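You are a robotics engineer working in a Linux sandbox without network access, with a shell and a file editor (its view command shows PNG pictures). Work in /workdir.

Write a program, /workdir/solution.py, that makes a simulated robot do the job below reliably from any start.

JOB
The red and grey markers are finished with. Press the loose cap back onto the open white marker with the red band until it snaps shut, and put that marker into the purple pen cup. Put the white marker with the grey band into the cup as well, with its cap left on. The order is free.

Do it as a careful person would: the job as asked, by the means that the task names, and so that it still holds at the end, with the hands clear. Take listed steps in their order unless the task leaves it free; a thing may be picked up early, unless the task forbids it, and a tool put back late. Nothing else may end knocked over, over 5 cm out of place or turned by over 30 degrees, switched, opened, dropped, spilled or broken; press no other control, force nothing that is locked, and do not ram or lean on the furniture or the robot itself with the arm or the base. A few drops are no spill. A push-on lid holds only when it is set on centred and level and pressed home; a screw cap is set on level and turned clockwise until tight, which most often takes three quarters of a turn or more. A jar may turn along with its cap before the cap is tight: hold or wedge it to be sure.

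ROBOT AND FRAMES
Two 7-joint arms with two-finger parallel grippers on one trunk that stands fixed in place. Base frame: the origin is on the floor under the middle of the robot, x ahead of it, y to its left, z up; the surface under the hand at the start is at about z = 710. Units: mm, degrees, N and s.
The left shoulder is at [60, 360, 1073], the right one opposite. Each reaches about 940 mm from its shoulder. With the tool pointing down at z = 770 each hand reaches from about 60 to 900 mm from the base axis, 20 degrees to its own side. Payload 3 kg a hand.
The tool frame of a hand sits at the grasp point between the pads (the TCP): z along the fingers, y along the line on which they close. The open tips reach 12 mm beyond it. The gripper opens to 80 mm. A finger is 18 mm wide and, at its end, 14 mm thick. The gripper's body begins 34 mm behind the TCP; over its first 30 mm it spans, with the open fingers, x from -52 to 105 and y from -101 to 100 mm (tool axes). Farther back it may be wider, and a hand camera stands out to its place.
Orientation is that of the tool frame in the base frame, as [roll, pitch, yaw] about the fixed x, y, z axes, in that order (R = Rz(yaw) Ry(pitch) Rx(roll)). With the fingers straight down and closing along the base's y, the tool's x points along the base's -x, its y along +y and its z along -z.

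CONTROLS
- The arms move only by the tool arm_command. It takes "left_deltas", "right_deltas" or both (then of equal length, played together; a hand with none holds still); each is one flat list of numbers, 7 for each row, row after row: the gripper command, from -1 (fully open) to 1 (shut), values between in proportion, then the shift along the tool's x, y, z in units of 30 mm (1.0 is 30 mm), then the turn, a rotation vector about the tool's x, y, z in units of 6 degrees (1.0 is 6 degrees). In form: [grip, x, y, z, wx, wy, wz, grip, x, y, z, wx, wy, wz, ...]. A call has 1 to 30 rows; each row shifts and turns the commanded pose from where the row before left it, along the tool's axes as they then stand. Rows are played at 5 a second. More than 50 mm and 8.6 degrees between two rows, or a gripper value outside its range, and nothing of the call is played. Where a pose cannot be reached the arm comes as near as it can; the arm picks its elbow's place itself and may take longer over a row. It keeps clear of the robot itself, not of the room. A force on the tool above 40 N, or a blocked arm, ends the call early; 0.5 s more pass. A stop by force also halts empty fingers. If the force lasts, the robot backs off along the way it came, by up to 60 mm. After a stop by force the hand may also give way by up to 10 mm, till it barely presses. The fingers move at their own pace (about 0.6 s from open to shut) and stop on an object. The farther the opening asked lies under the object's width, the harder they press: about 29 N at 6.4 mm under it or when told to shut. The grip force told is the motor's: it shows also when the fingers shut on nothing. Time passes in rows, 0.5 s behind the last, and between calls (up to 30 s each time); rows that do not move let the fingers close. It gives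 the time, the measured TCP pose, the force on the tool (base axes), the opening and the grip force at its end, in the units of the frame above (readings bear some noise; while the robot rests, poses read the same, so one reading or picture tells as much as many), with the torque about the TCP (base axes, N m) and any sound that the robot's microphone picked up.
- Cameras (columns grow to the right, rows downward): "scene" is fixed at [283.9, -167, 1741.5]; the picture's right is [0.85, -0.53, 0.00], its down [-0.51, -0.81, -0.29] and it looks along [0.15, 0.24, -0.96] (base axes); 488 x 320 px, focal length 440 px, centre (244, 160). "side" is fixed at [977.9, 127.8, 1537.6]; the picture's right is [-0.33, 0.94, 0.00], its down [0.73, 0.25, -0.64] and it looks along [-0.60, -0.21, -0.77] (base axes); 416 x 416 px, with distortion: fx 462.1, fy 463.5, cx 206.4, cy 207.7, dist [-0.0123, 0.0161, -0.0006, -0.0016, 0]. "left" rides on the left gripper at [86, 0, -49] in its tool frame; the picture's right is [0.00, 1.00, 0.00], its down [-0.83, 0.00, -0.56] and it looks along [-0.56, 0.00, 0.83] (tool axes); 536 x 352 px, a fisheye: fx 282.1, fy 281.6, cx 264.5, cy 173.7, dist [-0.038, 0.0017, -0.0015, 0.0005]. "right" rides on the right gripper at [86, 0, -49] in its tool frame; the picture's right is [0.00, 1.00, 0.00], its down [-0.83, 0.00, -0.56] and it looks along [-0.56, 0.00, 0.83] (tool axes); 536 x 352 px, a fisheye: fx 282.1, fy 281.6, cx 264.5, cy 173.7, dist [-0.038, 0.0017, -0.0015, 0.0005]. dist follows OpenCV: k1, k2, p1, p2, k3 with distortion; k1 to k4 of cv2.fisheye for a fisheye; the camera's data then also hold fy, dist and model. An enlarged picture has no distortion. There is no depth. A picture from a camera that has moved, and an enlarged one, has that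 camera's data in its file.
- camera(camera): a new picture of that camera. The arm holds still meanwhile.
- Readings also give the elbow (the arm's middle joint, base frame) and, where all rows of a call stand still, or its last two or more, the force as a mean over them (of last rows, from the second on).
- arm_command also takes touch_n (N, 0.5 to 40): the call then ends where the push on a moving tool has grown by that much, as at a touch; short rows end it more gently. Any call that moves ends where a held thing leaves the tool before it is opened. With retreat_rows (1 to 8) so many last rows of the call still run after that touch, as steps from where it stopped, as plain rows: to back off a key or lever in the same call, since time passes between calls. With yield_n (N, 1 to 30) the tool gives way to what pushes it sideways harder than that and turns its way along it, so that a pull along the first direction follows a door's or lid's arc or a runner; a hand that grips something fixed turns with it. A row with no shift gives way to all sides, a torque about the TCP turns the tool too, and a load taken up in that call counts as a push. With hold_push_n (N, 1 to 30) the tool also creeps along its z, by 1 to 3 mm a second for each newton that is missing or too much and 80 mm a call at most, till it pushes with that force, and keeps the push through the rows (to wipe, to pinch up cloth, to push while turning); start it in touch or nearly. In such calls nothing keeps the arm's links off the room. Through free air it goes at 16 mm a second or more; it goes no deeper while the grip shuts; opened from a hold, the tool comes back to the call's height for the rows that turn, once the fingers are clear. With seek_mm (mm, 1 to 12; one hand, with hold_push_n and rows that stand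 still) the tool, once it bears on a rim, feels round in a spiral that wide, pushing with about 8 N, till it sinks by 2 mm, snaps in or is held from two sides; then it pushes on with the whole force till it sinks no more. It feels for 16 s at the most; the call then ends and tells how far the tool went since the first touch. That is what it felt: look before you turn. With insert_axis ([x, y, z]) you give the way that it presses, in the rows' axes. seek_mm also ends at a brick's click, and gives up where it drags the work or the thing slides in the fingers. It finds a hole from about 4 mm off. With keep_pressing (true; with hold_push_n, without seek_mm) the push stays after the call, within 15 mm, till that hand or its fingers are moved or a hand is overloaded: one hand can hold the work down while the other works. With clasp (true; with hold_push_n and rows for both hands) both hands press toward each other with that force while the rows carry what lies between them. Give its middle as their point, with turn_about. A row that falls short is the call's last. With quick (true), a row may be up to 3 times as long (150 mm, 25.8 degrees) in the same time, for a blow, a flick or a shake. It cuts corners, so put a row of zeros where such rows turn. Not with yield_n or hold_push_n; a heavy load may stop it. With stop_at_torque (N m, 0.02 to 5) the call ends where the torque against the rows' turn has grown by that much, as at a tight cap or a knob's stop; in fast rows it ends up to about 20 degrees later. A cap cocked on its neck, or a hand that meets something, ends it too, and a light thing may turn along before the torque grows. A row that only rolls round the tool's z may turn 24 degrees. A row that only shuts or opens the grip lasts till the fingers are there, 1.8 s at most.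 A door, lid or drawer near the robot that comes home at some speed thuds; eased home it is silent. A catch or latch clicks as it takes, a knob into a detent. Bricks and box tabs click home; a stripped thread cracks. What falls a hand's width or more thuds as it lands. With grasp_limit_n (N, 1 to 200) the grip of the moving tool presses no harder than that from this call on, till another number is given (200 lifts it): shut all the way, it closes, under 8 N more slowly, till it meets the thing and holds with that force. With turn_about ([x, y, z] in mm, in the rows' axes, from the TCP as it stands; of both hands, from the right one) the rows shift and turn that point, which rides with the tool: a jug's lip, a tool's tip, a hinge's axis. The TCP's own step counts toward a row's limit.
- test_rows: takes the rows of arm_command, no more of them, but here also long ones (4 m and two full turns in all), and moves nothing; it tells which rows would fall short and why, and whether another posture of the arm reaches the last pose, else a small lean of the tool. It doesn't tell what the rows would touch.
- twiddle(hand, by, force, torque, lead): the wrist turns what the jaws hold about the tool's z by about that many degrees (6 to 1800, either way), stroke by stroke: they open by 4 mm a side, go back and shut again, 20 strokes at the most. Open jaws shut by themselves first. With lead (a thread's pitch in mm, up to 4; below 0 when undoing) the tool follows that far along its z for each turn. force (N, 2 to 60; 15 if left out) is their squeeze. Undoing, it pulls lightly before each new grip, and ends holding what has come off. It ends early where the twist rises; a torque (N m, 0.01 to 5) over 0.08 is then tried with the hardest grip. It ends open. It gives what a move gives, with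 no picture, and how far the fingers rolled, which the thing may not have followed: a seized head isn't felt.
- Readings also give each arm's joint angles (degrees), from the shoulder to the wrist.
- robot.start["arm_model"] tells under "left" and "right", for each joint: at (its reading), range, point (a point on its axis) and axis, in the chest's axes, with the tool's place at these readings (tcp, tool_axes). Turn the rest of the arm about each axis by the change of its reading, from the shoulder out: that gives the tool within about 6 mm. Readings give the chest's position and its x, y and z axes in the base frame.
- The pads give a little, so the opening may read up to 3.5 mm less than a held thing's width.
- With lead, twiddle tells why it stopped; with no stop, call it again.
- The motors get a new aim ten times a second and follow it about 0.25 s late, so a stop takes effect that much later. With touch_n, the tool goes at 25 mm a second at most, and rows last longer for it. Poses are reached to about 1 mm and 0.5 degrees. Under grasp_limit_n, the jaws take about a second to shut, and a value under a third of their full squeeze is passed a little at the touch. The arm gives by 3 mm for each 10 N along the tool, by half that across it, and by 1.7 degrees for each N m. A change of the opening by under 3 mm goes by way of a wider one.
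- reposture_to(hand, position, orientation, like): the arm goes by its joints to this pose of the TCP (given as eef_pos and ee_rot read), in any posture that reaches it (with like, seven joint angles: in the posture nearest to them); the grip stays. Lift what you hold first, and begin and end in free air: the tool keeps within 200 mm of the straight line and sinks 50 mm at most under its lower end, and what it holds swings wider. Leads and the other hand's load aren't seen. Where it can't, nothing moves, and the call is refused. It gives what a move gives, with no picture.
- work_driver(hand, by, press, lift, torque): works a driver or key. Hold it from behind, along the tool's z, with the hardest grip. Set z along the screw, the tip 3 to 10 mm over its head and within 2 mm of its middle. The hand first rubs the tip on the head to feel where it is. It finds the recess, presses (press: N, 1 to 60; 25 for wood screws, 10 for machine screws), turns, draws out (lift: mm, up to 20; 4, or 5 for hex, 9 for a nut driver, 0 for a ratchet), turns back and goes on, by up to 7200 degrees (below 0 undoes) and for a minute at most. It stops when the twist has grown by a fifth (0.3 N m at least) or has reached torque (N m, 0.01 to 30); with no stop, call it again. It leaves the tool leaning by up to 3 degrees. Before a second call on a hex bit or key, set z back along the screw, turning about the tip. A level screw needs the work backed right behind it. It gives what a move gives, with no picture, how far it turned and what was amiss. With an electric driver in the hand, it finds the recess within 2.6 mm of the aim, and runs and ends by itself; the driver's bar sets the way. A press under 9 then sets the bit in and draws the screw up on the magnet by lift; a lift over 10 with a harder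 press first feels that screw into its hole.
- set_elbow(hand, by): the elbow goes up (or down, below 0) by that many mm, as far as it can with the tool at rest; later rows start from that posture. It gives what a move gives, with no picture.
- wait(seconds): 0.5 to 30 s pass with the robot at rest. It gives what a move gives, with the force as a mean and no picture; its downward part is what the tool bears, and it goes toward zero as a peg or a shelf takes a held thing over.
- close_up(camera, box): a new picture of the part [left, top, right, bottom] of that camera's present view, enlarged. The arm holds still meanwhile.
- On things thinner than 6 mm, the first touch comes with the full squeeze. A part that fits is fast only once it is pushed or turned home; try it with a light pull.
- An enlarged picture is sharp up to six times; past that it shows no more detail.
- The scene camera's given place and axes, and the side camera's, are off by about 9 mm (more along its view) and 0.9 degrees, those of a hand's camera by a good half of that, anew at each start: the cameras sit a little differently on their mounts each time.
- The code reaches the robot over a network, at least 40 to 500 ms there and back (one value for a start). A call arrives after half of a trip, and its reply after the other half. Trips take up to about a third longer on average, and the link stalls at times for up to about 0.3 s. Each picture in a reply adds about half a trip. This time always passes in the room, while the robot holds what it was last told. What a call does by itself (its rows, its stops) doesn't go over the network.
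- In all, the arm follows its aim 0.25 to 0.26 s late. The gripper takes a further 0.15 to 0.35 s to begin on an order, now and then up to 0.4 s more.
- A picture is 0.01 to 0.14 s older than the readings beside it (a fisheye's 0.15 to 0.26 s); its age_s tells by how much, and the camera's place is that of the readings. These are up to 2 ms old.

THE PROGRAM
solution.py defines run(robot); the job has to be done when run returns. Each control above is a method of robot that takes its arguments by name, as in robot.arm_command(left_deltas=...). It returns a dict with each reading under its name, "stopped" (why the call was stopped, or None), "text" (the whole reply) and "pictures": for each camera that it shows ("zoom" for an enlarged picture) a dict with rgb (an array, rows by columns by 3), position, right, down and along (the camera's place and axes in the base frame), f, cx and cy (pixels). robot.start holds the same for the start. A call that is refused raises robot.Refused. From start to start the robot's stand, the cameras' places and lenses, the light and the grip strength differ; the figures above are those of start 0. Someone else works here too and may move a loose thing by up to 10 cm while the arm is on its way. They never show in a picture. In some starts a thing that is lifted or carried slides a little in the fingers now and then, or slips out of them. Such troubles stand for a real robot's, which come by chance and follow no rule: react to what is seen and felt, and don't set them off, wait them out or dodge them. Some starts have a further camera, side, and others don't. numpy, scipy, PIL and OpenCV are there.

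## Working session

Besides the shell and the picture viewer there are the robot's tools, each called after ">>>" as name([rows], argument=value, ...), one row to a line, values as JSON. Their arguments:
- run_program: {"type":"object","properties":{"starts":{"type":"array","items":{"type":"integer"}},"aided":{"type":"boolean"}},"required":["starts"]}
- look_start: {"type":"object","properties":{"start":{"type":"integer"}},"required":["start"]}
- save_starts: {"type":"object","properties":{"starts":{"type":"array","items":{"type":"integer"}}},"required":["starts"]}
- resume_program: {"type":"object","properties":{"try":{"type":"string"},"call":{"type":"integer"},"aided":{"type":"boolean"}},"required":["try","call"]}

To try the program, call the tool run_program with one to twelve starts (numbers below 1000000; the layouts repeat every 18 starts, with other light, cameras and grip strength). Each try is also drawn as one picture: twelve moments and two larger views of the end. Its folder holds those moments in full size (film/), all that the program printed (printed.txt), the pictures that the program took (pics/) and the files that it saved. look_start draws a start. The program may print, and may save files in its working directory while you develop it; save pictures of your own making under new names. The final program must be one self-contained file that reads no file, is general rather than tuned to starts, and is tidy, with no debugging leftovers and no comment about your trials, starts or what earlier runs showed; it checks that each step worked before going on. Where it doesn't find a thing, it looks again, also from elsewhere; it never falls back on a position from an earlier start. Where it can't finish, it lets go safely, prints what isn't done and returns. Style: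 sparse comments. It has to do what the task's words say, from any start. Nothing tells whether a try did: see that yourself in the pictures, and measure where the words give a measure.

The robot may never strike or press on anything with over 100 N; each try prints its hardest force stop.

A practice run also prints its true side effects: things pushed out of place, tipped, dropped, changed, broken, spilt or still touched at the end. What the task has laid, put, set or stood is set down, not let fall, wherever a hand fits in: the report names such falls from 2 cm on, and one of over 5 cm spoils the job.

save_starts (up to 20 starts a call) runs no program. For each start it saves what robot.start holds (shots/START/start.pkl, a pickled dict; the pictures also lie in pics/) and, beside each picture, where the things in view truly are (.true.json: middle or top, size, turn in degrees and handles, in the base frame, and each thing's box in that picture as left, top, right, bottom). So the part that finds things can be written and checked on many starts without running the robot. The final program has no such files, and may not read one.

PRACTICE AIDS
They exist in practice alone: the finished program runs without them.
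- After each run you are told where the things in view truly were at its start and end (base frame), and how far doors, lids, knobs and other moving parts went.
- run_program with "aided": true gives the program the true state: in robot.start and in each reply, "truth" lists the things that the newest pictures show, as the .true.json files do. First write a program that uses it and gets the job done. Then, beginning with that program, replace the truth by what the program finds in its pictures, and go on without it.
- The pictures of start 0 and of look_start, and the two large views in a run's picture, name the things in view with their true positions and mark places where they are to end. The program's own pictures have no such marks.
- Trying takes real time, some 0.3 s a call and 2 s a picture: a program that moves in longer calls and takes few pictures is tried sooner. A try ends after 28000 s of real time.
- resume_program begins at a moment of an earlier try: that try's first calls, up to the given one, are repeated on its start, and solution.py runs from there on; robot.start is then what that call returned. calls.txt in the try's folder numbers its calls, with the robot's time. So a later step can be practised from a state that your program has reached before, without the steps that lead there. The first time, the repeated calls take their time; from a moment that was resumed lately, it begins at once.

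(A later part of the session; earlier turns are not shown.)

```bash
cd /workdir/dev; cat a_head.py b1_cal.py b2_rod.py
```

```text
"""Cap the open red marker, then stand it and the grey marker in the purple pen cup."""
import itertools
from functools import cached_property
from typing import NamedTuple

import cv2
import numpy as np
from scipy import ndimage
from scipy.optimize import least_squares
from scipy.spatial.transform import Rotation

UP = np.array([0.0, 0.0, 1.0])

# Marker profile in mm along its axis, counted from the middle of the open marker.
TAIL, BODY, BAND, MOUTH, NIB, CAP_TOP = -64.0, -55.0, 27.0, 40.0, 59.5, 70.0
RADIUS = 6.2
CAP_LENGTH = CAP_TOP - MOUTH
SPAN = {'open': (TAIL, -TAIL), 'red': (TAIL, CAP_TOP), 'grey': (TAIL, CAP_TOP), 'cap': (MOUTH, CAP_TOP)}
MIDDLE = {'open': 0.0, 'red': 0.0, 'grey': 0.0, 'cap': (MOUTH + CAP_TOP) / 2}

CUP_HEIGHT, CUP_RADIUS, CUP_FLOOR = 98.0, 43.0, 3.0
CUP_INNER_LOW, CUP_INNER_HIGH = 33.0, 40.0
LEVELS = np.arange(10.0, 131, 10)

CELL = 4
TABLE_GRID = np.stack(np.mgrid[200:950:CELL, -650:650:CELL, 0:1], -1)[:, :, 0].astype(float)

FINGERTIP = 12.0
CAMERA_AT = np.array([86.0, 0.0, -49.0])
CAMERA_ALONG = np.array([-0.5627, 0.0, 0.8267])
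HAND = np.array([*itertools.product((-33, 33), range(-102, 103, 34), (-34, -105)),
                 *itertools.product((60, 107), (-25, 25), (-28, -75)),
                 *itertools.product((-54,), (-25, 25), (-30, -60)),
                 *itertools.product((-45, 45), (-45, 45), (-150, -200, -250))], float)


class Setback(Exception):
    """A step did not work; the job goes on from a fresh look."""


class Stuck(Setback):
    """An arm could not make its move."""


class Hopeless(Setback):
    """Trying again would not help."""


def unit(v):
    return np.asarray(v, float) / np.linalg.norm(v, axis=-1, keepdims=True)


def heading(deg):
    return np.array([np.cos(np.radians(deg)), np.sin(np.radians(deg)), 0.0])


def circle(radius, count):
    return radius * np.array([heading(a) for a in np.arange(count) * 360 / count])


def bearing(v):
    return np.degrees(np.arctan2(v[1], v[0]))


def apart(a, b):
    """Distance as seen from above."""
    return np.linalg.norm((a - b)[..., :2], axis=-1)


def at_height(p, z):
    return np.array([p[0], p[1], z])


def wrap(deg, period=360.0):
    return (deg + period / 2) % period - period / 2


def within_reach(points):
    return (points[..., 0] > 150) & (np.hypot(points[..., 0] - 60, abs(points[..., 1]) - 200) < 860)


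def turn(rotvec):
    return Rotation.from_rotvec(rotvec).as_matrix()


def swing(a, b):
    """Rotation vector of the shortest turn from direction a to direction b."""
    axis = np.cross(a, b)
    return axis / (np.linalg.norm(axis) + 1e-12) * np.arctan2(np.linalg.norm(axis), a @ b)


def down(yaw, pitch=0.0):
    """Fingers down, the camera looking toward yaw; pitch swings the fingers that way."""
    return Rotation.from_euler('yz', [180 - pitch, yaw], degrees=True).as_matrix()


def frame(z, x):
    z = unit(z)
    x = unit(x - z * (z @ x))
    return np.column_stack([x, np.cross(z, x), z])


def lean_and_yaw(R):
    lean = swing(-UP, R[:, 2])
    return lean, bearing(-turn(-lean) @ R[:, 0])


class Picture:
    """An image with its camera; mount is the camera's offset (shift, turn) in its own axes."""

    def __init__(self, data, mount=np.zeros(6)):
        self.data = data
        self.rgb = np.asarray(data['rgb'])
        self.size = np.array(self.rgb.shape[1::-1])
        self.focal = np.array([data['f'], data.get('fy', data['f'])])
        self.centre = np.array([data['cx'], data['cy']]) - 0.5
        self.fisheye = data.get('model') == 'fisheye'
        axes = np.column_stack([data['right'], data['down'], data['along']])
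        self.eye = data['position'] + axes @ mount[:3]
        self.axes = axes @ turn(mount[3:])

    @cached_property
    def logs(self):
        return np.log(cv2.GaussianBlur(self.rgb.astype(np.float32), (0, 0), 0.7 if self.fisheye else 1.2) + 10)

    @cached_property
    def neutral(self):
        return np.median(self.logs.reshape(-1, 3), axis=0)

    def project(self, points):
        q = (np.asarray(points, float) - self.eye) @ self.axes
        if not self.fisheye:
            return self.centre + self.focal * q[..., :2] / np.maximum(q[..., 2:], 1e-3)
        r = np.linalg.norm(q[..., :2], axis=-1, keepdims=True) + 1e-9
        angle = np.minimum(np.arctan2(r, q[..., 2:]), 1.5)
        bent = angle * np.polyval([*self.data['dist'][::-1], 1.0], angle ** 2)
        return self.centre + self.focal * q[..., :2] * bent / r

    def rays(self, pixels):
        q = (np.asarray(pixels, float) - self.centre) / self.focal
        if self.fisheye:
            flat = cv2.fisheye.undistortPoints(q.reshape(-1, 1, 2), np.eye(3), np.asarray(self.data['dist']))
            q = flat.reshape(q.shape)
        return unit(np.concatenate([q, np.ones_like(q[..., :1])], -1)) @ self.axes.T

    def on_plane(self, pixels, point, normal=UP):
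        rays = self.rays(pixels)
        return self.eye + rays * ((point - self.eye) @ normal / (rays @ normal))[..., None]

    def shows(self, points, margin=0):
        pixels = self.project(points)
        return ((pixels >= margin) & (pixels <= self.size - 1 - margin)).all(-1)

    def overlaps(self, point, others, size):
        """Whether the line of sight to the point passes within size of one of the others."""
        return np.linalg.norm(np.cross(others - self.eye, unit(point - self.eye)), axis=1).min() < size

    def sample(self, points, image=None):
        """The image's values, by default the log colours, where a 2-D array of points appears."""
        pixels = self.project(points).astype(np.float32)
        image = self.logs if image is None else image
        return np.concatenate([cv2.remap(image, pixels[i:i + 30000], None, cv2.INTER_LINEAR,
                                         borderMode=cv2.BORDER_REPLICATE) for i in range(0, len(pixels), 30000)])


def meeting(eye_a, rays_a, eye_b, rays_b):
    """Where pairs of rays pass closest, and by how much they miss each other."""
    normal = np.cross(rays_a, rays_b)
    size = np.linalg.norm(normal, axis=-1) + 1e-9
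    along = (np.cross(eye_b - eye_a, rays_b) * normal).sum(-1) / size ** 2
    return eye_a + rays_a * along[..., None], normal @ (eye_b - eye_a) / size


def fit_mounts(views, table):
    """Both hand cameras' offsets and the table's height, from (hand, picture) views of one patch."""
    sift = cv2.SIFT_create(1200, contrastThreshold=0.015)
    features = [sift.detectAndCompute(cv2.cvtColor(view.rgb, cv2.COLOR_RGB2GRAY), None) for _, view in views]
    pairs = []
    for i, j in itertools.combinations(range(len(views)), 2):
        if min(len(features[i][0]), len(features[j][0])) < 20:
            continue
        found = cv2.BFMatcher().knnMatch(features[i][1], features[j][1], k=2)
        both = np.array([[features[i][0][m.queryIdx].pt, features[j][0][m.trainIdx].pt]
                         for m, second in found if m.distance < 0.72 * second.distance])
        if len(both) > 15:
            shift = views[i][1].on_plane(both[:, 0], UP * table) - views[j][1].on_plane(both[:, 1], UP * table)
            both = both[np.linalg.norm(shift - np.median(shift, axis=0), axis=1) < 5.0]
        if len(both) > 15:
            pairs.append((i, j, both[::len(both) // 150 + 1]))
    if len(pairs) <= len(views):
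        return None
    spread = np.array([5.0, 5.0, 5.0, 0.01, 0.01, 0.01])
    jitter = np.array([0.15, 0.15, 0.15, 3e-4, 3e-4, 3e-4])

    def crossings(x):
        x = x.reshape(-1, 6)
        cameras = [Picture(view.data, x[hand] * spread + x[2 + k] * jitter) for k, (hand, view) in enumerate(views)]
        points, misses = [], []
        for i, j, both in pairs:
            a, b = cameras[i], cameras[j]
            met, miss = meeting(a.eye, a.rays(both[:, 0]), b.eye, b.rays(both[:, 1]))
            points.append(met)
            misses.append(miss / (np.linalg.norm(met - a.eye, axis=1) + np.linalg.norm(met - b.eye, axis=1)) / 2e-4)
        return np.concatenate(points), np.concatenate(misses)

    def residuals(x):
        misses = crossings(x)[1]
        return np.r_[misses / (1 + misses ** 2) ** 0.25, x]

    x = least_squares(residuals, np.zeros(6 * len(views) + 12), max_nfev=20).x
    points, misses = crossings(x)
    if np.median(abs(misses)) > 3.0:
        return None
    return x[:12].reshape(2, 6) * spread, np.percentile(points[abs(misses) < 3.0, 2], 25)


class Rod(NamedTuple):
    """The 'open' or capped 'red' marker, the 'grey' one or the 'cap'; axis points to the nib or cap top."""
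    kind: str
    at: np.ndarray
    axis: np.ndarray
    score: float = 0.0

    def point(self, mark):
        return self.at + np.multiply.outer(mark, self.axis)

    @property
    def middle(self):
        return self.point(MIDDLE[self.kind])

    @property
    def ends(self):
        return self.point(SPAN[self.kind])

    @property
    def lengthwise(self):
        return abs(self.axis[2]) > 0.7

    def carried(self, p, R):
        return self._replace(at=p + R @ self.at, axis=R @ self.axis)

    def between_fingers(self, p, R):
        """The rod in the tool's frame once the fingers have centred it."""
        return self._replace(at=R.T @ (self.at - p) * [1, 0, 1], axis=unit(R.T @ self.axis * [1, 0, 1]))

    def tool_pose(self, R, at, axis):
        """The tool pose nearest to R that brings this held rod to that place and direction."""
        R = turn(swing(R @ self.axis, axis)) @ R
        return at - R @ self.at, R


def redness(logs):
    return logs[..., 0] - logs[..., 1:].max(-1)


def soft(x, half):
    return x / (abs(x) + half)


def traits(picture, kind, at, axis, hidden):
    """How strongly the outline, the ends, the coloured part and the white show at each pose."""
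    first, last = SPAN[kind]
    sight = picture.eye - at - axis * MIDDLE[kind]
    facing = (unit(sight) * axis).sum(1, keepdims=True)
    near = unit(unit(sight) - axis * facing)
    across = np.cross(axis, near)
    gap = max(1.2, 1.1 * np.median(np.linalg.norm(sight, axis=1)) / picture.focal[0])

    def look(marks, side=0.0, lift=RADIUS):
        line = (at + across * side + near * lift)[:, None]
        return picture.sample(line + axis[:, None] * np.asarray(marks, float)[:, None])

    def step(a, b):
        return soft(np.linalg.norm(a - b, axis=-1), 0.2)

    def end(mark, sign):
        lift = -np.sign(facing * sign) * (RADIUS - 1)
        return step(look([mark + sign * gap, mark + sign * 2 * gap], lift=lift).mean(1),
                    look([mark - sign * gap, mark - sign * 2 * gap], lift=lift).mean(1))

    count = 8 if kind == 'cap' else 28
    marks = np.linspace(max(first, BODY, hidden) + 2, (MOUTH if kind == 'open' else last) - 3, count)
    sides, around = [], 0.0
    for sign in (-1, 1):
        inner, outer = (look(marks, sign * (RADIUS + d), 0.0).reshape(len(at), -1, 4, 3).mean(2) for d in (-gap, gap))
        sides.append(step(inner, outer).mean(1))
        around = around + outer.mean((1, 2)) / 2
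    outline = (sides[0] + sides[1]) / 4 + np.sqrt(sides[0] * sides[1]) / 2
    ends = [end(first, -1)] * (hidden <= first) + [end(last, 1)] * (kind != 'open')

    def face(marks, lift=5.0):
        return np.stack([look(marks, side, lift) for side in (-3.0, 0.0, 3.0)])

    if kind == 'cap':
        white = face(marks[:6])
        disc, fringe, halo = (np.hstack([look([CAP_TOP - 1], x, y) for x, y, _ in circle(radius, count)])
                              for radius, count in ((3.0, 6), (8.5, 6), (14.0, 16)))
        inner, outer = (np.clip(redness(ring), 0, 0.8).mean(1) for ring in (disc, fringe))
        sliver = np.clip(redness(face(CAP_TOP + np.array([-1.5, 0, 1.5]), 0.0)), 0, 0.8).mean(0).max(1)
        colour = (np.where(facing[:, 0] > 0.5, inner, np.maximum(inner, sliver)) - outer) / 0.8 * (facing[:, 0] > -0.4)
        band = np.ptp(face([BAND + 3, MOUTH - 4]).mean((0, 2)) - white.mean((0, 2)), axis=1) * (facing[:, 0] < 0.9)
        colour = colour - np.clip(3 * np.diff(halo).std(1).sum(1) - 0.4, 0, 0.8) - np.clip(3 * band - 0.6, 0, 0.8)
    else:
        white = face(marks if kind == 'grey' else marks[(marks < BAND - 4) | (marks > MOUTH + 4)])
        flank = np.array([1.0, 3.0, 5.0])
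        band, before, after = face(np.linspace(BAND + 1, MOUTH - 1, 6)), face(BAND - flank), face(MOUTH + flank)
        if kind == 'grey':
            band, before, after = (part.mean((0, 2, 3)) for part in (band, before, after))
            body = white[:, :, marks < BAND].mean(3).max(0).mean(1)
            colour = soft(np.minimum(after, body) - band, 0.2) * 0.7 + soft(before - band, 0.2) * 0.3
        else:
            band, before, after = (np.clip(redness(part), 0, 0.9).mean((0, 2)) for part in (band, before, after))
            colour = (band - (before + after) / 2) / 0.9
            if kind == 'open':
                nib = [np.clip(redness(look(NIB + flank / 2 - 1.5, side, 0.0)), 0, 0.9).mean(1)
                       for side in (-3, -1, 1, 3)]
                colour = colour + (nib[1] + nib[2] - nib[0] - nib[3]) / 3
    usual = np.median(white, axis=(0, 2))
    blotch = np.sort(np.ptp(white - usual[:, None], axis=-1).mean(0), axis=1)[:, -2:].mean(1)
    stain = np.maximum(blotch - 0.12, 0) + np.maximum(np.ptp(usual - picture.neutral, axis=1) - 0.2, 0)
    dull = np.maximum(around + 0.1 - white.mean(3).max(0).mean(1), 0)
    flaws = (np.minimum(stain, 0.4) + np.minimum(dull, 0.4)) * (facing[:, 0] < 0.95)
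    return outline, np.mean(ends or [outline], 0), colour, flaws


def likeness(pictures, kind, at, axis, strict=True, hidden=TAIL):
    """Score of each pose, from the mark hidden upward; strict also asks for a clean, bright white."""
    total = 0.0
    for picture in pictures:
        outline, ends, colour, flaws = traits(picture, kind, at, axis, hidden)
        total = total + outline + 0.3 * ends + 0.6 * colour - strict * 2.0 * flaws
    return total / len(pictures)


def refine(pictures, rod, normal, shift, angle, **options):
    """The best pose within about shift mm and angle degrees of the rod, in the plane with that normal."""
    pivot = MIDDLE[rod.kind]
    along = rod.axis if abs(rod.axis @ normal) < 0.5 else heading(0)
    aside = np.cross(normal, along)
    while True:
        count = int(np.clip(shift / 1.5, 2, 10))
        turns = np.linspace(-angle, angle, 2 * int(np.clip(np.ceil(angle / 2), 0, 5)) + 1)
        a, b, c = (g.reshape(-1, 1) for g in np.meshgrid(*[np.linspace(-shift, shift, 2 * count + 1)] * 2, turns))
        axis = Rotation.from_rotvec(c * normal, degrees=True).apply(rod.axis)
        at = rod.middle + a * along + b * aside - axis * pivot
        scores = likeness(pictures, rod.kind, at, axis, **options)
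        best = np.argmax(scores)
        rod = Rod(rod.kind, at[best], axis[best], scores[best])
        if shift < 0.6:
            return rod
        shift, angle = shift / count, angle / 2.2


def bare_table(picture, table):
    """For each cell of the table's grid, the distance to the nearest thing that shows on it."""
    ground = TABLE_GRID + UP * table
    edges = picture.sample(ground, ndimage.gaussian_gradient_magnitude(picture.logs.min(2), 0.8))
    return ndimage.distance_transform_edt((edges < 0.05) & picture.shows(ground)) * CELL


def red_spots(picture, level):
    """Pixel centres and areas of the strongly red patches."""
    red = redness(picture.logs - picture.neutral) > level
    _, _, stats, centres = cv2.connectedComponentsWithStats(red.astype(np.uint8))
    return centres[1:], stats[1:, cv2.CC_STAT_AREA]


def guesses(picture, kind, table):
    """Poses worth scoring: beside straight edges for the grey marker, around red patches otherwise."""
    level = UP * (table + RADIUS)
    poses = []
    if kind == 'grey':
        grey = picture.logs.mean(2)
        grey = np.clip((grey - np.median(grey)) * 130 + 128, 0, 255).astype(np.uint8)
        lines = cv2.createLineSegmentDetector().detect(grey)[0]
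        for a, b in picture.on_plane(lines.reshape(-1, 2, 2), level) if lines is not None else []:
            if 25 < np.linalg.norm(b - a) < 150:
                for axis in (unit(b - a), unit(a - b)):
                    poses += [((a + b) / 2 + np.cross(UP, axis) * side - axis * mark, axis)
                              for side in (-RADIUS, RADIUS) for mark in np.arange(TAIL + 10, CAP_TOP - 10, 3)]
        return poses
    for pixel, area in zip(*red_spots(picture, 0.25 if kind == 'cap' else 0.45)):
        spot = picture.on_plane(pixel, level + UP * (0 if kind == 'cap' else 4))
        if 2 < area * (np.linalg.norm(spot - picture.eye) / picture.focal[0]) ** 2 < 450:
            mark = CAP_TOP - 1 if kind == 'cap' else (BAND + MOUTH) / 2
            poses += [(spot * [1, 1, 0] + level - heading(a) * mark, heading(a)) for a in range(0, 360, 4)]
            if kind == 'cap':
                poses.append((picture.on_plane(pixel, UP * (table + CAP_LENGTH - 1)) - UP * mark, UP))
    return poses


def find_rods(picture, kind, table):
    """The likeliest places of such a thing on the table, best first."""
    poses = np.reshape(guesses(picture, kind, table), (-1, 2, 3))
    middles = poses[:, 0] + poses[:, 1] * MIDDLE[kind]
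    wanted = within_reach(middles)
    for mark in SPAN[kind]:
        wanted &= picture.shows(poses[:, 0] + poses[:, 1] * mark)
    poses, middles, rods = poses[wanted], middles[wanted], []
    scores = likeness([picture], kind, poses[:, 0], poses[:, 1]) if len(poses) else np.zeros(0)
    while len(rods) < 6 and len(poses) and scores.max() > 0.1:
        best = np.argmax(scores)
        axis = poses[best, 1]
        rods.append(refine([picture], Rod(kind, *poses[best]), UP, 3.0, 0.0 if axis[2] else 4.0))
        scores[(np.linalg.norm(middles - middles[best], axis=1) < 12) & (poses[:, 1] @ axis > 0.8)] = 0
    return sorted(rods, key=lambda rod: -rod.score)


def centre_on_top(picture, cap):
    """A standing cap, placed by the middle of its red top."""
    steps = np.arange(-10.0, 10.1, 0.5)
    shifts = np.stack(np.meshgrid(steps, steps, [0.0]), -1)[:, :, 0]
    red = np.clip(redness(picture.sample(cap.point(CAP_TOP - 3) + shifts) - picture.neutral) - 0.2, 0, 0.2)
    return cap._replace(at=cap.at + np.tensordot(red, shifts, 2) / (red.sum() + 1e-6))


def mouth_error(picture, marker, cap):
    """How far the cap's dark bore lies from where it is thought to be, taking the nib as the reference."""
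    R = frame(cap.axis, picture.axes[:, 0])
    steps = np.arange(-7.0, 7.1, 0.25)
    shifts = np.array(list(itertools.product(steps, steps, [0.0]))) @ R.T
    hole, rim = (picture.sample(cap.point(MOUTH) + shifts[:, None] + circle(radius, 36) @ R.T).mean(2)
                 for radius in (3.9, 5.1))
    scores = soft(rim - hole, 0.15).mean(1)
    over_nib = picture.sample(marker.point([NIB, NIB + 2])[:, None] + steps[:, None] * R[:, 0])
    nib = np.clip(redness(over_nib) - 0.3, 0, 0.4).sum(0)
    return (shifts[np.argmax(scores)] - R[:, 0] * (nib @ steps) / (nib.sum() + 1e-6)) * (scores.max() > 0.52)
```

```bash
cd /workdir/dev; cat b3_cup.py c_arm.py
```

```text
def purple(picture):
    logs = picture.logs - picture.neutral
    return np.minimum(logs[..., 0], logs[..., 2] + 0.25) - logs[..., 1]


def fit_cup(pictures, guess, shift):
    """The middle of the cup's base near the guess, and how clearly its rim shows there."""
    masks = [np.clip(purple(picture), 0, 0.6) / 0.6 for picture in pictures]
    while True:
        steps = np.linspace(-shift, shift, 17)
        places = guess + np.array(list(itertools.product(steps, steps, [0.0])))
        gap = max(1.2, shift / 8)
        scores = np.mean([sign * picture.sample(places[:, None] + circle(CUP_RADIUS - sign * gap, 72) + UP * CUP_HEIGHT,
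                                                mask).mean(1)
                          for picture, mask in zip(pictures, masks) for sign in (1, -1)], 0) * 2
        guess, shift = places[np.argmax(scores)], shift / 4
        if shift < 1:
            return guess, scores.max()


def cup_guesses(picture, table):
    """Places for the cup's base, the most purple first."""
    ground = TABLE_GRID + UP * table
    middles = ground + UP * CUP_HEIGHT / 2
    density = picture.sample(middles, np.clip(purple(picture) - 0.15, 0, 0.3)) * picture.shows(middles)
    density = ndimage.gaussian_filter(density, 25 / CELL) * within_reach(ground)
    peaks = np.where(density == ndimage.maximum_filter(density, 100 // CELL), density, 0).ravel()
    return [ground.reshape(-1, 3)[i] for i in np.argsort(-peaks)[:3] if peaks[i] > 0.02]


def inner_radius(height):
    return np.interp(height, [0, CUP_HEIGHT], [CUP_INNER_LOW, CUP_INNER_HIGH])


def cup_room(pictures, base):
    """For each level, mm by mm, the distance to the nearest thing standing in the cup.

    A point is free if some picture shows the cup's purple behind it.
    """
    grid = np.stack(np.meshgrid(LEVELS, *[np.arange(-50.0, 51)] * 2, indexing='ij'), -1)[..., [1, 2, 0]]
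    free = np.linalg.norm(grid[..., :2], axis=-1) > inner_radius(grid[..., 2]) - 2
    for picture in pictures:
        shade = (picture.logs - picture.neutral).mean(2)
        mask = (purple(picture) > np.interp(shade, [-1.0, -0.5], [0.17, 0.55])).astype(np.uint8)
        hole = int(5 * picture.focal[0] / np.linalg.norm(picture.eye - base)) | 1
        mask = cv2.morphologyEx(mask, cv2.MORPH_OPEN, np.ones((3, 3)))
        mask = cv2.morphologyEx(mask, cv2.MORPH_CLOSE, cv2.getStructuringElement(cv2.MORPH_ELLIPSE, (hole, hole)))
        seen = picture.sample(base + grid.reshape(len(LEVELS), -1, 3), mask).reshape(free.shape) > 0
        eye = picture.eye - base
        at_rim = grid + (eye - grid) * (CUP_HEIGHT - grid[..., 2:]) / (eye[2] - grid[..., 2:])
        free |= seen & ((grid[..., 2] > CUP_HEIGHT) | (np.linalg.norm(at_rim[..., :2], axis=-1) < CUP_INNER_HIGH))
    return np.array([ndimage.distance_transform_edt(level) - ndimage.distance_transform_edt(~level) for level in free])


def channels(room):
    """Straight ways down to the cup's floor: their feet, their points at the rim, and their merit."""
    feet = np.array([(x, y, CUP_FLOOR) for x in range(-24, 25, 3) for y in range(-24, 25, 3) if np.hypot(x, y) < 25])
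    rims = np.concatenate([circle(r, 72) for r in (14, 20, 25, 29)]) + UP * CUP_HEIGHT
    feet, rims = np.repeat(feet, len(rims), 0), np.tile(rims, (len(feet), 1))
    slope = (rims - feet) / (CUP_HEIGHT - CUP_FLOOR)
    outward = (slope * unit(rims * [1, 1, 0])).sum(1)
    sideways = np.linalg.norm(slope[:, :2] - outward[:, None] * unit(rims[:, :2]), axis=1)
    merit = (np.interp(outward, [-0.2, 0, 0.16], [-6, 0, 2]) - 4 * sideways
             - 30 * np.maximum(np.hypot(outward, sideways) - 0.25, 0))
    for level, distances in zip(LEVELS, room):
        cells = np.round(feet + slope * (level - CUP_FLOOR))[:, :2].astype(int).clip(-50, 50) + 50
        spare = distances[cells[:, 0], cells[:, 1]] - RADIUS
        merit += np.interp(level, [10, 60], [0.2, 1.0]) * np.interp(spare, [-16, 0, 3, 7], [-4, -0.5, 0, 0.15])
    return feet, rims, merit


def best_channel(room, failed, spare_another):
    """The best way in that is not near a failed one; optionally one that leaves room for a second marker."""
    feet, rims, merit = channels(room)

    def crowding(foot, rim):
        return np.maximum(22 - apart(rims, rim), 0) + np.maximum(12 - apart(feet, foot), 0) / 2

    for foot, rim in failed:
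        merit = merit - np.maximum(crowding(foot, rim) - 14, 0)
    order = np.argsort(-merit)[:400:4]
    totals = [merit[i] + spare_another * np.max(merit - crowding(feet[i], rims[i])) for i in order]
    best = order[np.argmax(totals)]
    return feet[best], rims[best]


def stands_in_cup(pictures, kind, base):
    """How well the upper part of such a marker shows among those in the cup."""
    feet = np.concatenate([circle(8, 3), circle(24, 8)]) + UP * CUP_FLOOR
    tops = np.array([(x, y, 122.0) for x in range(-54, 55, 3) for y in range(-54, 55, 3)])
    feet, tops = np.repeat(feet, len(tops), 0), np.tile(tops, (len(feet), 1))
    axis = unit(tops - feet)
    inside = apart(feet + axis * (CUP_HEIGHT - CUP_FLOOR) / axis[:, 2:], np.zeros(3)) < CUP_INNER_HIGH - 3
    at, axis = (base + feet - axis * TAIL)[inside], axis[inside]
    scores = 0.0
    for picture in pictures:
        if kind == 'red':
            top = picture.sample((at + axis * (CAP_TOP - 1))[:, None] + circle(3, 6)).mean(1)
            tint = np.minimum(redness(top - picture.neutral) - 0.8, 0)
        else:
            upper = picture.sample(at[:, None] + axis[:, None] * np.linspace(BAND + 3, CAP_TOP - 1, 6)[:, None])
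            tint = -2.2 * np.ptp(upper - picture.neutral, axis=2).max(1)
        scores = scores + (traits(picture, kind, at, axis, BAND - 10)[0] + tint) / len(pictures)
    best = np.argmax(scores)
    return Rod(kind, at[best], axis[best], scores[best])


class Arm:
    """One arm with its camera; load is the rod that it holds, in the tool's frame."""

    def __init__(self, job, name):
        self.job, self.name = job, name
        self.side = 1 if name == 'left' else -1
        self.shoulder = np.add(job.state['chest position'], job.state['arm_model'][name]['point'][0])
        self.posture = list(job.state[name + '_joint angles'])
        self.lens = dict(job.state['pictures'][name])
        self.mount = np.zeros(6)
        self.opening = 80.0
        self.load = None

    @property
    def other(self):
        return self.job.arms[self.name == 'left']

    @property
    def p(self):
        return np.array(self.job.state[self.name + '_eef_pos'], float)

    @property
    def R(self):
        return Rotation.from_euler('xyz', self.job.state[self.name + '_ee_rot'], degrees=True).as_matrix()

    @property
    def yaw(self):
        """The tool's yaw, with as many full turns as the last joint is wound."""
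        wound = bearing(self.p - self.shoulder) + self.side * self.job.state[self.name + '_joint angles'][6]
        return wound + wrap(lean_and_yaw(self.R)[1] - wound)

    @property
    def width(self):
        return self.job.state[self.name + '_width']

    @property
    def holding(self):
        return self.opening == 0 and 7.0 < self.width < 16.0

    @property
    def held(self):
        return self.load.carried(self.p, self.R)

    def stretch(self, p, R):
        """Distance from the shoulder to the wrist at this pose."""
        line = p - 210 * R[:, 2] - self.shoulder
        along = line @ R[:, 2]
        return np.hypot(along, np.linalg.norm(line - along * R[:, 2]) - 88)

    def wrist_turn(self, p, R):
        """How far the last joint would stand from the middle of its range, and the yaw it takes."""
        middle = bearing(p - self.shoulder) - 45 * self.side
        off = wrap(lean_and_yaw(R)[1] - middle)
        return abs(off), middle + off

    def play(self, poses, **options):
        """Run through the poses; True if nothing stopped the arm."""
        for i in range(0, len(poses), 30):
            rows, p, R = [], self.p, self.R
            for q, Q in poses[i:i + 30]:
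                spin = Rotation.from_matrix(R.T @ Q).as_rotvec(degrees=True)
                rows += [1 - self.opening / 40, *(R.T @ (q - p) / 30), *(spin / 6)]
                p, R = q, Q
            if self.job.call('arm_command', **{self.name + '_deltas': [float(v) for v in rows]}, **options)['stopped']:
                return False
            if np.linalg.norm(self.p - p) > 10 or np.trace(self.R.T @ R) < 2.99:
                return False
        return True

    def path(self, corners, R, step):
        """Poses along the corners that end at rest, turning the way the wrist allows."""
        points = np.array([self.p, *corners], float)
        lean0, lean1 = lean_and_yaw(self.R)[0], lean_and_yaw(R)[0]
        yaw = self.yaw
        spin = self.wrist_turn(points[-1], R)[1] - yaw
        if abs(wrap(spin)) < 30:
            spin = wrap(spin)
        legs = np.linalg.norm(np.diff(points, axis=0), axis=1) / step + 1e-6
        main = len(legs) // 2
        legs[main] = max(legs[main], (abs(spin) + np.degrees(np.linalg.norm(lean1 - lean0))) / 6.5)
        marks = np.r_[0, np.cumsum(legs)]
        pace = np.r_[0.5, np.ones(int(marks[-1])), 0.5, 0.2]
        poses = []
        for t in np.cumsum(pace) / pace.sum() * marks[-1]:
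            k = np.clip((t - marks[main]) / legs[main], 0, 1)
            place = np.array([np.interp(t, marks, axis) for axis in points.T])
            poses.append((place, turn(lean0 + k * (lean1 - lean0)) @ down(yaw + k * spin)))
        return poses

    def move(self, p, R, step=20.0, **options):
        return self.play(self.path([p], R, step), **options)

    def back_off(self, distance):
        return self.move(self.p - self.R[:, 2] * distance, self.R, 10.0)

    def settle(self, p, R):
        for _ in range(3):
            if np.linalg.norm(p - self.p) > 0.7:
                self.move(self.p + 0.8 * (p - self.p), R, 3.0)

    def grip(self, opening):
        self.opening = opening
        for _ in range(3):
            if abs(self.width - opening) < 2.0 or self.holding:
                break
            self.play([(self.p, self.R)])

    def release(self, opening):
        self.job.last_seen[self.load.kind], self.load = self.held.middle, None
        self.grip(opening)

    def camera(self, data):
        """The picture, placed by the tool's reading."""
        return Picture({**data, 'position': self.p + self.R @ CAMERA_AT}, self.mount)

    def picture(self):
        return self.camera(self.job.call('camera', camera=self.name)['pictures'][self.name])

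    def close_up(self, points, margin):
        """An enlarged picture of the points and margin mm around them."""
        right, along = self.R[:, 1], self.R @ CAMERA_ALONG
        camera = self.camera({**self.lens, 'right': right, 'down': np.cross(along, right), 'along': along})
        points = np.atleast_2d(points)
        pixels = camera.project(points)
        pad = margin * camera.focal[0] / np.linalg.norm(points - camera.eye, axis=1).min()
        half = np.clip(np.ptp(pixels, axis=0).max() / 2 + pad, 40, camera.size.min() / 2 - 1)
        middle = np.clip((pixels.min(0) + pixels.max(0)) / 2, half, camera.size - half)
        box = [int(v) for v in (*(middle - half), *(middle + half))]
        return self.camera(self.job.call('close_up', camera=self.name, box=box)['pictures']['zoom'])
```

```bash
cd /workdir/dev; cat e_job.py
```

```text
NAMES = {'open': 'the open red marker', 'red': 'the red marker', 'grey': 'the grey marker', 'cap': 'the loose cap'}
CONVINCING = {'open': 1.3, 'red': 1.2, 'grey': 1.2, 'cap': 1.25}
BESIDE_NIB = np.array([0.0, 16.0, 5.0])  # where the hand holding the marker sees the whole bore of the cap
OUTLOOKS = [(560, 0), (650, -170), (650, 170), (420, -120), (420, 120), (500, -400), (500, 400)]


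class Job:
    def __init__(self, robot):
        self.robot, self.state, self.heard = robot, dict(robot.start), ''
        self.arms = [Arm(self, 'left'), Arm(self, 'right')]
        self.table = 710.0
        self.cup = self.cup_views = self.bare = None
        self.last_seen, self.blocked, self.failed_grasps, self.decoys = {}, [], [], []
        self.tries = 0

    def call(self, control, **arguments):
        try:
            reply = getattr(self.robot, control)(**arguments)
        except self.robot.Refused as refusal:
            raise Stuck(f'the robot refused a move ({refusal})')
        self.state.update(reply)
        self.heard += str(reply.get('heard', ''))
        for arm in self.arms:
            if arm.load and not arm.holding:
                kind, self.last_seen[arm.load.kind], arm.load = arm.load.kind, arm.held.middle, None
                raise Setback(f'{NAMES[kind]} slipped out')
        return reply

    def persist(self, step, *arguments):
        """Run the step until it has worked; returns what stood in its way, or None."""
        stuck = 0
        for self.tries in range(20):
            try:
                if self.tries:
                    self.disengage()
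                if stuck == 2:
                    self.finish()
                return step(*arguments)
            except Hopeless as setback:
                return str(setback)
            except Setback as setback:
                trouble, stuck = str(setback), stuck % 2 + 1 if isinstance(setback, Stuck) else 0
        return trouble

    def carrier(self, kind):
        return next((arm for arm in self.arms if arm.load and arm.load.kind == kind), None)

    # Getting about

    def fits(self, points, clearance):
        near_cup = False if self.cup is None else apart(points, self.cup) < 62 + clearance / 2
        return (points[:, 2] > self.table + clearance / 2 + np.where(near_cup, 138, clearance / 2)).all()

    def travel(self, arm, p, R):
        """Straight if the way is clear, else up, across and down, no higher than need be."""
        shape = np.vstack([HAND, np.array([[0, -1, 0], [0, 1, 0]]) * (arm.opening / 2 + 14) + UP * FINGERTIP,
                           *([arm.load.point(np.linspace(*SPAN[arm.load.kind], 6))] if arm.load else [])])
        for height in 0.0, *(max(arm.p[2], p[2]) + np.arange(0, 300, 10)):
            corners = [at_height(arm.p, height), at_height(p, height), p] if height else [p]
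            poses = arm.path(corners, R, 22.0 if arm.load else 35.0)
            if all(self.fits(q + shape @ Q.T, 30) for q, Q in poses if q[2] > height - 1):
                break
        return arm.play(poses)

    def go(self, arm, p, R):
        if not self.travel(arm, p, R):
            arm.move(arm.p + UP * 30, arm.R)
            raise Stuck(f'the {arm.name} hand did not get to its place')

    def park(self, arm):
        home = np.array([480.0, 520.0 * arm.side, self.table + 290])
        if np.linalg.norm(arm.p - home) > 20:
            self.travel(arm, home, down(0))
            if abs(self.state[arm.name + '_joint angles'][0] - arm.posture[0]) > 35 or apart(arm.p, home) > 20:
                self.call('reposture_to', hand=arm.name, position=home.tolist(), orientation=[180, 0, 180],
                          like=arm.posture)

    def make_way(self, arm, place, clearance=250):
        """Keep this arm clear of the other one's work at that place."""
        if not arm.load:
            self.park(arm)
        elif (arm.p - place)[1] * arm.side < clearance:
            aside = place[1] + (clearance + 30) * arm.side
            self.go(arm, np.array([max(arm.p[0], 560), aside, max(arm.p[2], self.table + 55)]), arm.R)

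    def disengage(self):
        close = np.linalg.norm(self.arms[0].p - self.arms[1].p) < 150
        for arm in sorted(self.arms, key=lambda arm: bool(arm.load and not arm.load.lengthwise)):
            if not arm.load:
                arm.grip(max(arm.opening, 22.0))
            if close or arm.p[2] < self.table + (40 if arm.load else 170):
                arm.back_off(60)

    # Looking

    def look_at(self, target, distance, yaw=0, pitch=-34, arm=None):
        """Bring the camera of a free hand to look at the target, by default straight down."""
        arm = arm or min(self.arms, key=lambda arm: (arm.load is not None, apart(arm.shoulder, target)))
        for lean in np.arange(pitch, 20, 8):
            R = down(yaw, lean)
            p = target - R @ (CAMERA_ALONG * distance + CAMERA_AT)
            if arm.stretch(p, R) < 695:
                break
        self.make_way(arm.other, p)
        if not arm.load:
            arm.opening = 80.0
        if not self.travel(arm, p, R) and apart(arm.p, p) > 40:
            self.park(arm)
            self.travel(arm, p, R)
        return arm

    def calibrate(self):
        """Find the hand cameras' offsets and the table's height on a richly patterned patch."""
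        picture = self.look_at(at_height(OUTLOOKS[0], self.table), 400).picture()
        self.bare = bare_table(picture, self.table)
        ground = TABLE_GRID + UP * self.table
        pattern = picture.sample(ground, ndimage.gaussian_gradient_magnitude(np.ptp(picture.logs, axis=2), 0.8))
        pattern = ndimage.gaussian_filter(np.minimum(pattern, 0.08) * picture.shows(ground, 5), 40 / CELL)
        pattern *= np.exp(-(apart(ground, np.array([450.0, 0, 0])) / 400) ** 2)
        for place in cup_guesses(picture, self.table)[:1]:
            pattern *= apart(ground, place) > 200
            self.cup = place
        patch = ground.reshape(-1, 3)[np.argmax(pattern)]
        views = []
        for hand in (1, 0):
            arm = self.arms[hand]
            for yaw, pitch, distance in (-30, -5, 260), (30, -40, 200), (90, -5, 260), (150, -20, 220):
                self.look_at(patch, distance + 15 * self.tries, -arm.side * (yaw - 15 * self.tries), pitch, arm)
                views.append((hand, arm.close_up(patch, distance / 2)))
        fit = fit_mounts(views, self.table)
        if fit is not None:
            (self.arms[0].mount, self.arms[1].mount), self.table = fit
        elif self.tries < 2:
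            raise Setback('the cameras could not be matched')

    def find_cup(self):
        for outlook in [None] * (self.cup is not None) + OUTLOOKS:
            places = [self.cup] if outlook is None else cup_guesses(
                self.look_at(at_height(outlook, self.table), 400).picture(), self.table)
            for place in places:
                arm = self.look_at(place + UP * 60, 260)
                place, clarity = fit_cup([arm.close_up(place + UP * CUP_HEIGHT, 110)], place, 64.0)
                if clarity > 0.25:
                    self.cup = place
                    return arm
        raise Hopeless('the purple cup was not found')

    def survey_cup(self):
        """Look into the cup from all sides."""
        arm, views = self.find_cup(), []
        for offset in [np.zeros(3), *circle(52, 6) @ turn(UP * np.pi / 6)]:
            views.append(self.look_at(self.cup + offset + UP * 60, 240, arm=arm).close_up(self.cup + UP * 70, 68))
        self.cup, _ = fit_cup(views, self.cup, 8.0)
        self.cup_views, self.blocked = views, []

    def in_cup(self, kind):
        self.survey_cup()
        return stands_in_cup(self.cup_views, kind, self.cup).score > 0.4

    def locate(self, kind):
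        """Where the thing is on the table, searched for from where it was last."""
        views = [(outlook, 0, -34) for outlook in OUTLOOKS] + [(outlook, 180, 0) for outlook in OUTLOOKS[:3]]
        if kind in self.last_seen:
            views = [(self.last_seen[kind], *way) for way in ((0, -34), (0, 0), (180, 0), (90, 0), (-90, 0))] + views
        for place, yaw, pitch in views:
            arm = self.look_at(at_height(place, self.table), 300 if kind == 'cap' else 380, yaw, pitch)
            picture = arm.picture()
            others = [self.cup + UP * np.arange(0, 140, 20)[:, None]]
            if arm.other.load:
                others.append(arm.other.held.point(np.linspace(*SPAN[arm.other.load.kind], 20)))
            rods = [rod for rod in find_rods(picture, kind, self.table) if rod.score > 0.5 and not any(
                picture.overlaps(rod.middle, points, size) for points, size in zip(others, (45, 12)))]
            rods = [rod for guess in rods[:3] for rod in find_rods(arm.close_up(guess.ends, 25), kind, self.table)]
            rods = [rod for rod in rods if sum(apart(rod.middle, decoy) < 15 for decoy in self.decoys) < 2]
            best = max(rods, key=lambda rod: rod.score, default=None)
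            if best and best.score > CONVINCING[kind]:
                self.last_seen[kind] = best.middle
                return best
        raise Hopeless(f'{NAMES[kind]} was not found')

    def measure_load(self, arm, hidden=TAIL):
        """Correct the load's place in the hand by the other hand's camera."""
        picture = arm.other.close_up(arm.held.point([hidden, CAP_TOP]), 20)
        for reach in 7.5, 20.0:
            rod = refine([picture], arm.held, arm.R[:, 1], reach, reach, strict=False, hidden=hidden)
            if rod.score > 0.9:
                arm.load = rod.between_fingers(arm.p, arm.R)
                return

    # Taking and putting down

    def grasp_pose(self, rod, yaw, pitch, mark):
        if rod.lengthwise:
            return rod.point(CAP_TOP - 7.5), down(yaw, pitch)
        R = down(bearing(rod.axis) + yaw, pitch)
        rise = 2.0 - RADIUS + FINGERTIP * abs(R[2, 2]) + 9 * abs(R[2, 0])
        return rod.point(MIDDLE[rod.kind] + mark) + R[:, 2] * rise / R[2, 2], R

    def best_grasp(self, rod):
        """The arm, its grasp, and whether the thing can be worked with as it is then held."""
        options = []
        for arm, flip, skew, pitch, mark in itertools.product(
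                self.arms, range(0, 360, 90 if rod.lengthwise else 180), (0, -12, 12, -24, 24), (0, 12, -15, -30),
                (0,) if rod.kind == 'cap' else (0, -12, -24, -40, 20, 40)):
            p, R = self.grasp_pose(rod, flip + skew, pitch, mark)
            stretch, twist = arm.stretch(p, R), arm.wrist_turn(p, R)[0]
            if stretch < 703 and twist < 156 and self.fits(p + HAND @ R.T, 4):
                handy = rod.kind == 'cap' or (flip == 0 and pitch >= 0 and -24 <= mark <= 0)
                cost = (300 * (arm.load is not None) + 100 * (not handy) + 2 * abs(skew) + abs(pitch) + abs(mark) / 2
                        + stretch / 20 + max(twist - 110, 0) / 2 + rod.lengthwise * abs(wrap(flip)) / 10)
                grasp = flip + skew, pitch, mark
                cost += 12 * sum(a == b for failed in self.failed_grasps for a, b in zip(failed, (arm, *grasp)))
                options.append((cost, arm, grasp, handy))
        if not options:
            raise Hopeless(f'{NAMES[rod.kind]} is out of reach')
        return min(options, key=lambda option: option[0])[1:]

    def pick(self, arm, rod, grasp):
        self.make_way(arm.other, rod.middle)
        arm.grip(32.0)
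        p, R = self.grasp_pose(rod, *grasp)
        self.failed_grasps.append((arm, *grasp))
        self.go(arm, p + UP * 90, R)
        for height in 35, 14:
            picture = arm.close_up(rod.ends, 20) if rod.kind == 'cap' else arm.picture()
            rod = refine([picture], rod, UP, 4.5, 0.0 if rod.lengthwise else 4.0)
            if rod.score < 0.7:
                self.failed_grasps = []
                self.decoys.append(rod.middle)
                raise Setback(f'{NAMES[rod.kind]} is no longer where it was')
            if rod.lengthwise:
                rod = centre_on_top(picture, rod)
            p, R = self.grasp_pose(rod, *grasp)
            if not arm.move(p + UP * height, R, 12.0, **({'touch_n': 5} if height < 20 else {})):
                raise Setback(f'the way to {NAMES[rod.kind]} was blocked')
        arm.settle(p + UP * 14, R)
        free = arm.move(p + UP * 4, R, 4.0, touch_n=4) and arm.move(p, R, 1.5, touch_n=4)
        if not free or arm.p[2] < p[2] - 0.6:
            arm.back_off(1.2)
        if arm.p[2] > p[2] + 4:
            raise Setback(f'the way to {NAMES[rod.kind]} was blocked')
        arm.grip(0.0)
        if not arm.holding:
            raise Setback(f'the fingers missed {NAMES[rod.kind]}')
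        arm.load, self.failed_grasps = rod.between_fingers(arm.p, arm.R), []
        arm.move(arm.p + UP * 40, R, 12.0)

    def bare_spot(self, radius):
        """A free place on the table that both hands reach well."""
        others = [apart(TABLE_GRID, place) - 50 for kind, place in self.last_seen.items() if not self.carrier(kind)]
        room = np.min([self.bare, apart(TABLE_GRID, self.cup) - 200 + radius, *others], axis=0)
        cost = np.linalg.norm((TABLE_GRID - [610, 0, 0]) * [3, 1, 0], axis=-1) - 6 * np.minimum(room, radius)
        return TABLE_GRID.reshape(-1, 3)[np.argmin(cost)]

    def lay_down(self, arm):
        load = arm.load
        place = at_height(self.bare_spot(50 if load.kind == 'cap' else 85), self.table + RADIUS)
        if load.kind == 'cap' and load.lengthwise:
            p, R = load.tool_pose(down(0), place - UP * (MOUTH + RADIUS), UP)
        elif load.lengthwise:
            axis = down(0, -60) @ load.axis
            p, R = load.tool_pose(down(0, -60), place - axis * TAIL, axis)
        else:
            R = down(0 if load.axis[0] < 0 else -180)
            p, R = load.tool_pose(R, place - heading(0) * MIDDLE[load.kind], heading(0))
        self.make_way(arm.other, place)
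        self.go(arm, p + UP * 40, R)
        if arm.move(p + UP * 8, R, 6.0, touch_n=3):
            arm.move(p - UP * 3, R, 1.5, touch_n=3)
        arm.release(32.0)
        arm.move(arm.p + UP * 60, R, 10.0)

    def fetch(self, kind):
        """The arm that holds the thing, picked up if need be."""
        if self.carrier(kind):
            return self.carrier(kind)
        rod = self.locate(kind)
        arm, grasp, handy = self.best_grasp(rod)
        if arm.load:
            self.lay_down(arm)
        self.pick(arm, rod, grasp)
        if not handy:
            self.lay_down(arm)
            raise Setback(f'{NAMES[kind]} lay awkwardly')
        return arm

    # Work between the hands

    def stage(self, holder, height):
        """Where the hands meet: near the marker, and clear of a cap that is already held."""
        y = holder.other.p[1] + 255 * holder.side if holder.other.load else np.clip(holder.held.at[1], -200, 200)
        return np.array([600.0, np.clip(y, -280, 280), self.table + height])

    def line_up(self, holder, grip):
        """Hold the marker up and bring the other hand in line with it; returns that hand's pose for each gap."""
        taker = holder.other
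        if grip.lengthwise:
            place, R = self.stage(holder, 80), down(-90 * holder.side, 45)
            facing = frame(R[:, 0], -heading(0))
        else:
            place, R = self.stage(holder, 320), down(-70 * holder.side, 90)
            facing = down(70 * holder.side, 90) if grip.axis[0] < 0 else down(70 * holder.side + 180, -90)

        def pose(gap):
            return (taker.load or grip).tool_pose(facing, holder.held.point(gap), holder.held.axis)

        self.make_way(taker, place, 200)
        self.go(holder, *holder.load.tool_pose(R, place, -R[:, 0]))
        p, R = pose(44)
        self.go(taker, p - R[:, 2] * (20 if grip.lengthwise else 70), R)
        self.measure_load(holder, hidden=10.0)
        taker.move(*pose(44), 8.0)
        return pose

    def let_go(self, holder):
        """Leave the marker to the other hand."""
        taker = holder.other
        taker.load = holder.held.between_fingers(taker.p, taker.R)
        holder.release(40.0)
        holder.back_off(70)
        self.measure_load(taker)

    def hand_over(self, holder):
        taker = holder.other
        taker.grip(32.0)
        pose = self.line_up(holder, Rod(holder.load.kind, UP * (CAP_TOP - 7), -UP))
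        if not taker.move(*pose(0), 5.0, touch_n=5):
            raise Setback('the hand met the marker')
        taker.settle(*pose(0))
        taker.grip(0.0)
        if not taker.holding:
            raise Setback('the fingers missed the marker')
        self.let_go(holder)
        return taker

    def press_cap(self, holder, pose):
        """Centre the cap on the nib, feel it over the neck and press it home; True once it has snapped."""
        taker = holder.other

        def gap():
            return (taker.held.at - holder.held.at) @ holder.held.axis

        for aside in 0.0, 4.0, -4.0:
            p, R = pose(29)
            taker.move(p + holder.R @ BESIDE_NIB, R, 6.0)
            picture = holder.close_up([taker.held.point(MOUTH), holder.held.point(NIB)], 12)
            error = mouth_error(picture, holder.held, taker.held)
            taker.load = taker.held._replace(at=taker.held.at + error).between_fingers(taker.p, taker.R)
            offset = np.cross(R[:, 1], holder.held.axis) * (0.0 if error.any() else aside)
            p, R = pose(28)
            taker.move(p + offset, R, 5.0)
            taker.settle(p + offset, R)
            self.heard = ''
            taker.move(p + offset - holder.held.axis * 26, R, 3.0, touch_n=3)
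            for _ in range(3):
                taker.play([(taker.p, taker.R)] * 5, hold_push_n=12, seek_mm=4, insert_axis=(-taker.load.axis).tolist())
                if 'snap' in self.heard:
                    return True
                if gap() < 6:
                    break
            taker.move(taker.p + holder.held.axis * (30 - gap()), taker.R, 4.0)
        return False

    def cap_marker(self):
        if self.carrier('red'):
            return
        for kind in 'open', 'cap', 'open':
            holder = self.fetch(kind)
        taker = holder.other
        if not taker.load:
            raise Setback('one hand had to serve for both the marker and the cap')
        if not self.press_cap(holder, self.line_up(holder, taker.load)):
            self.disengage()
            self.empty_hands()
            raise Setback('the cap did not snap on')
        holder.load = holder.load._replace(kind='red')
        self.last_seen.clear()
        if taker.load.lengthwise:
            self.let_go(holder)
        else:
            taker.release(40.0)
            taker.back_off(80)

    def insert(self, arm, spare_another):
        foot, rim = best_channel(cup_room(self.cup_views, self.cup), self.blocked, spare_another)
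        axis = unit(rim - foot)
        R = min((frame(-axis, heading(bearing(rim) + side)) for side in (90, -90)),
                key=lambda R: arm.wrist_turn(self.cup, R)[0] + abs(wrap(lean_and_yaw(R)[1] - arm.yaw)) / 2)

        def pose(height):
            return arm.load.tool_pose(R, self.cup + foot + axis * (height - TAIL), axis)

        self.park(arm.other)
        self.go(arm, *pose(158))
        place, clarity = fit_cup([arm.close_up(self.cup + UP * CUP_HEIGHT, 75)], self.cup, 12.0)
        if clarity < 0.15 or apart(place, self.cup) > 4:
            self.cup_views = None
            raise Setback('the cup has moved')
        arm.settle(*pose(150))
        if arm.move(*pose(36), 8.0, touch_n=4):
            arm.move(*pose(-4), 3.0, touch_n=3)
        if arm.held.point(TAIL)[2] > self.table + CUP_FLOOR + 18:
            self.blocked.append((foot, rim))
            arm.move(*pose(158), 8.0)
            raise Setback('the way into the cup was blocked')
        arm.release(22.0)
        arm.back_off(60)

    def stow(self, kind):
        if not self.carrier(kind) and apart(self.last_seen.get(kind, np.inf), self.cup) < 100 and self.in_cup(kind):
            return
        if self.cup_views is None:
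            self.survey_cup()
        arm = self.fetch(kind)
        if not arm.load.lengthwise:
            arm = self.hand_over(arm)
        self.insert(arm, spare_another=kind == 'red')
        if not self.in_cup(kind):
            raise Setback(f'{NAMES[kind]} does not show in the cup')

    def empty_hands(self):
        for arm in self.arms:
            if arm.load:
                self.lay_down(arm)

    def finish(self):
        self.empty_hands()
        for arm in self.arms:
            self.park(arm)


def run(robot):
    job = Job(robot)
    unready = job.persist(job.calibrate) or job.persist(job.survey_cup)
    uncapped = unready or job.persist(job.cap_marker)
    red_out = uncapped or job.persist(job.stow, 'red')
    job.persist(job.empty_hands)
    grey_out = unready or job.persist(job.stow, 'grey')
    not_clear = job.persist(job.finish)
    for trouble, task in ((uncapped, 'capping the red marker'), (red_out, 'putting the red marker into the cup'),
                          (grey_out, 'putting the grey marker into the cup'), (not_clear, 'clearing the hands')):
        if trouble:
            print(f'Not done: {task}; {trouble}.')
```

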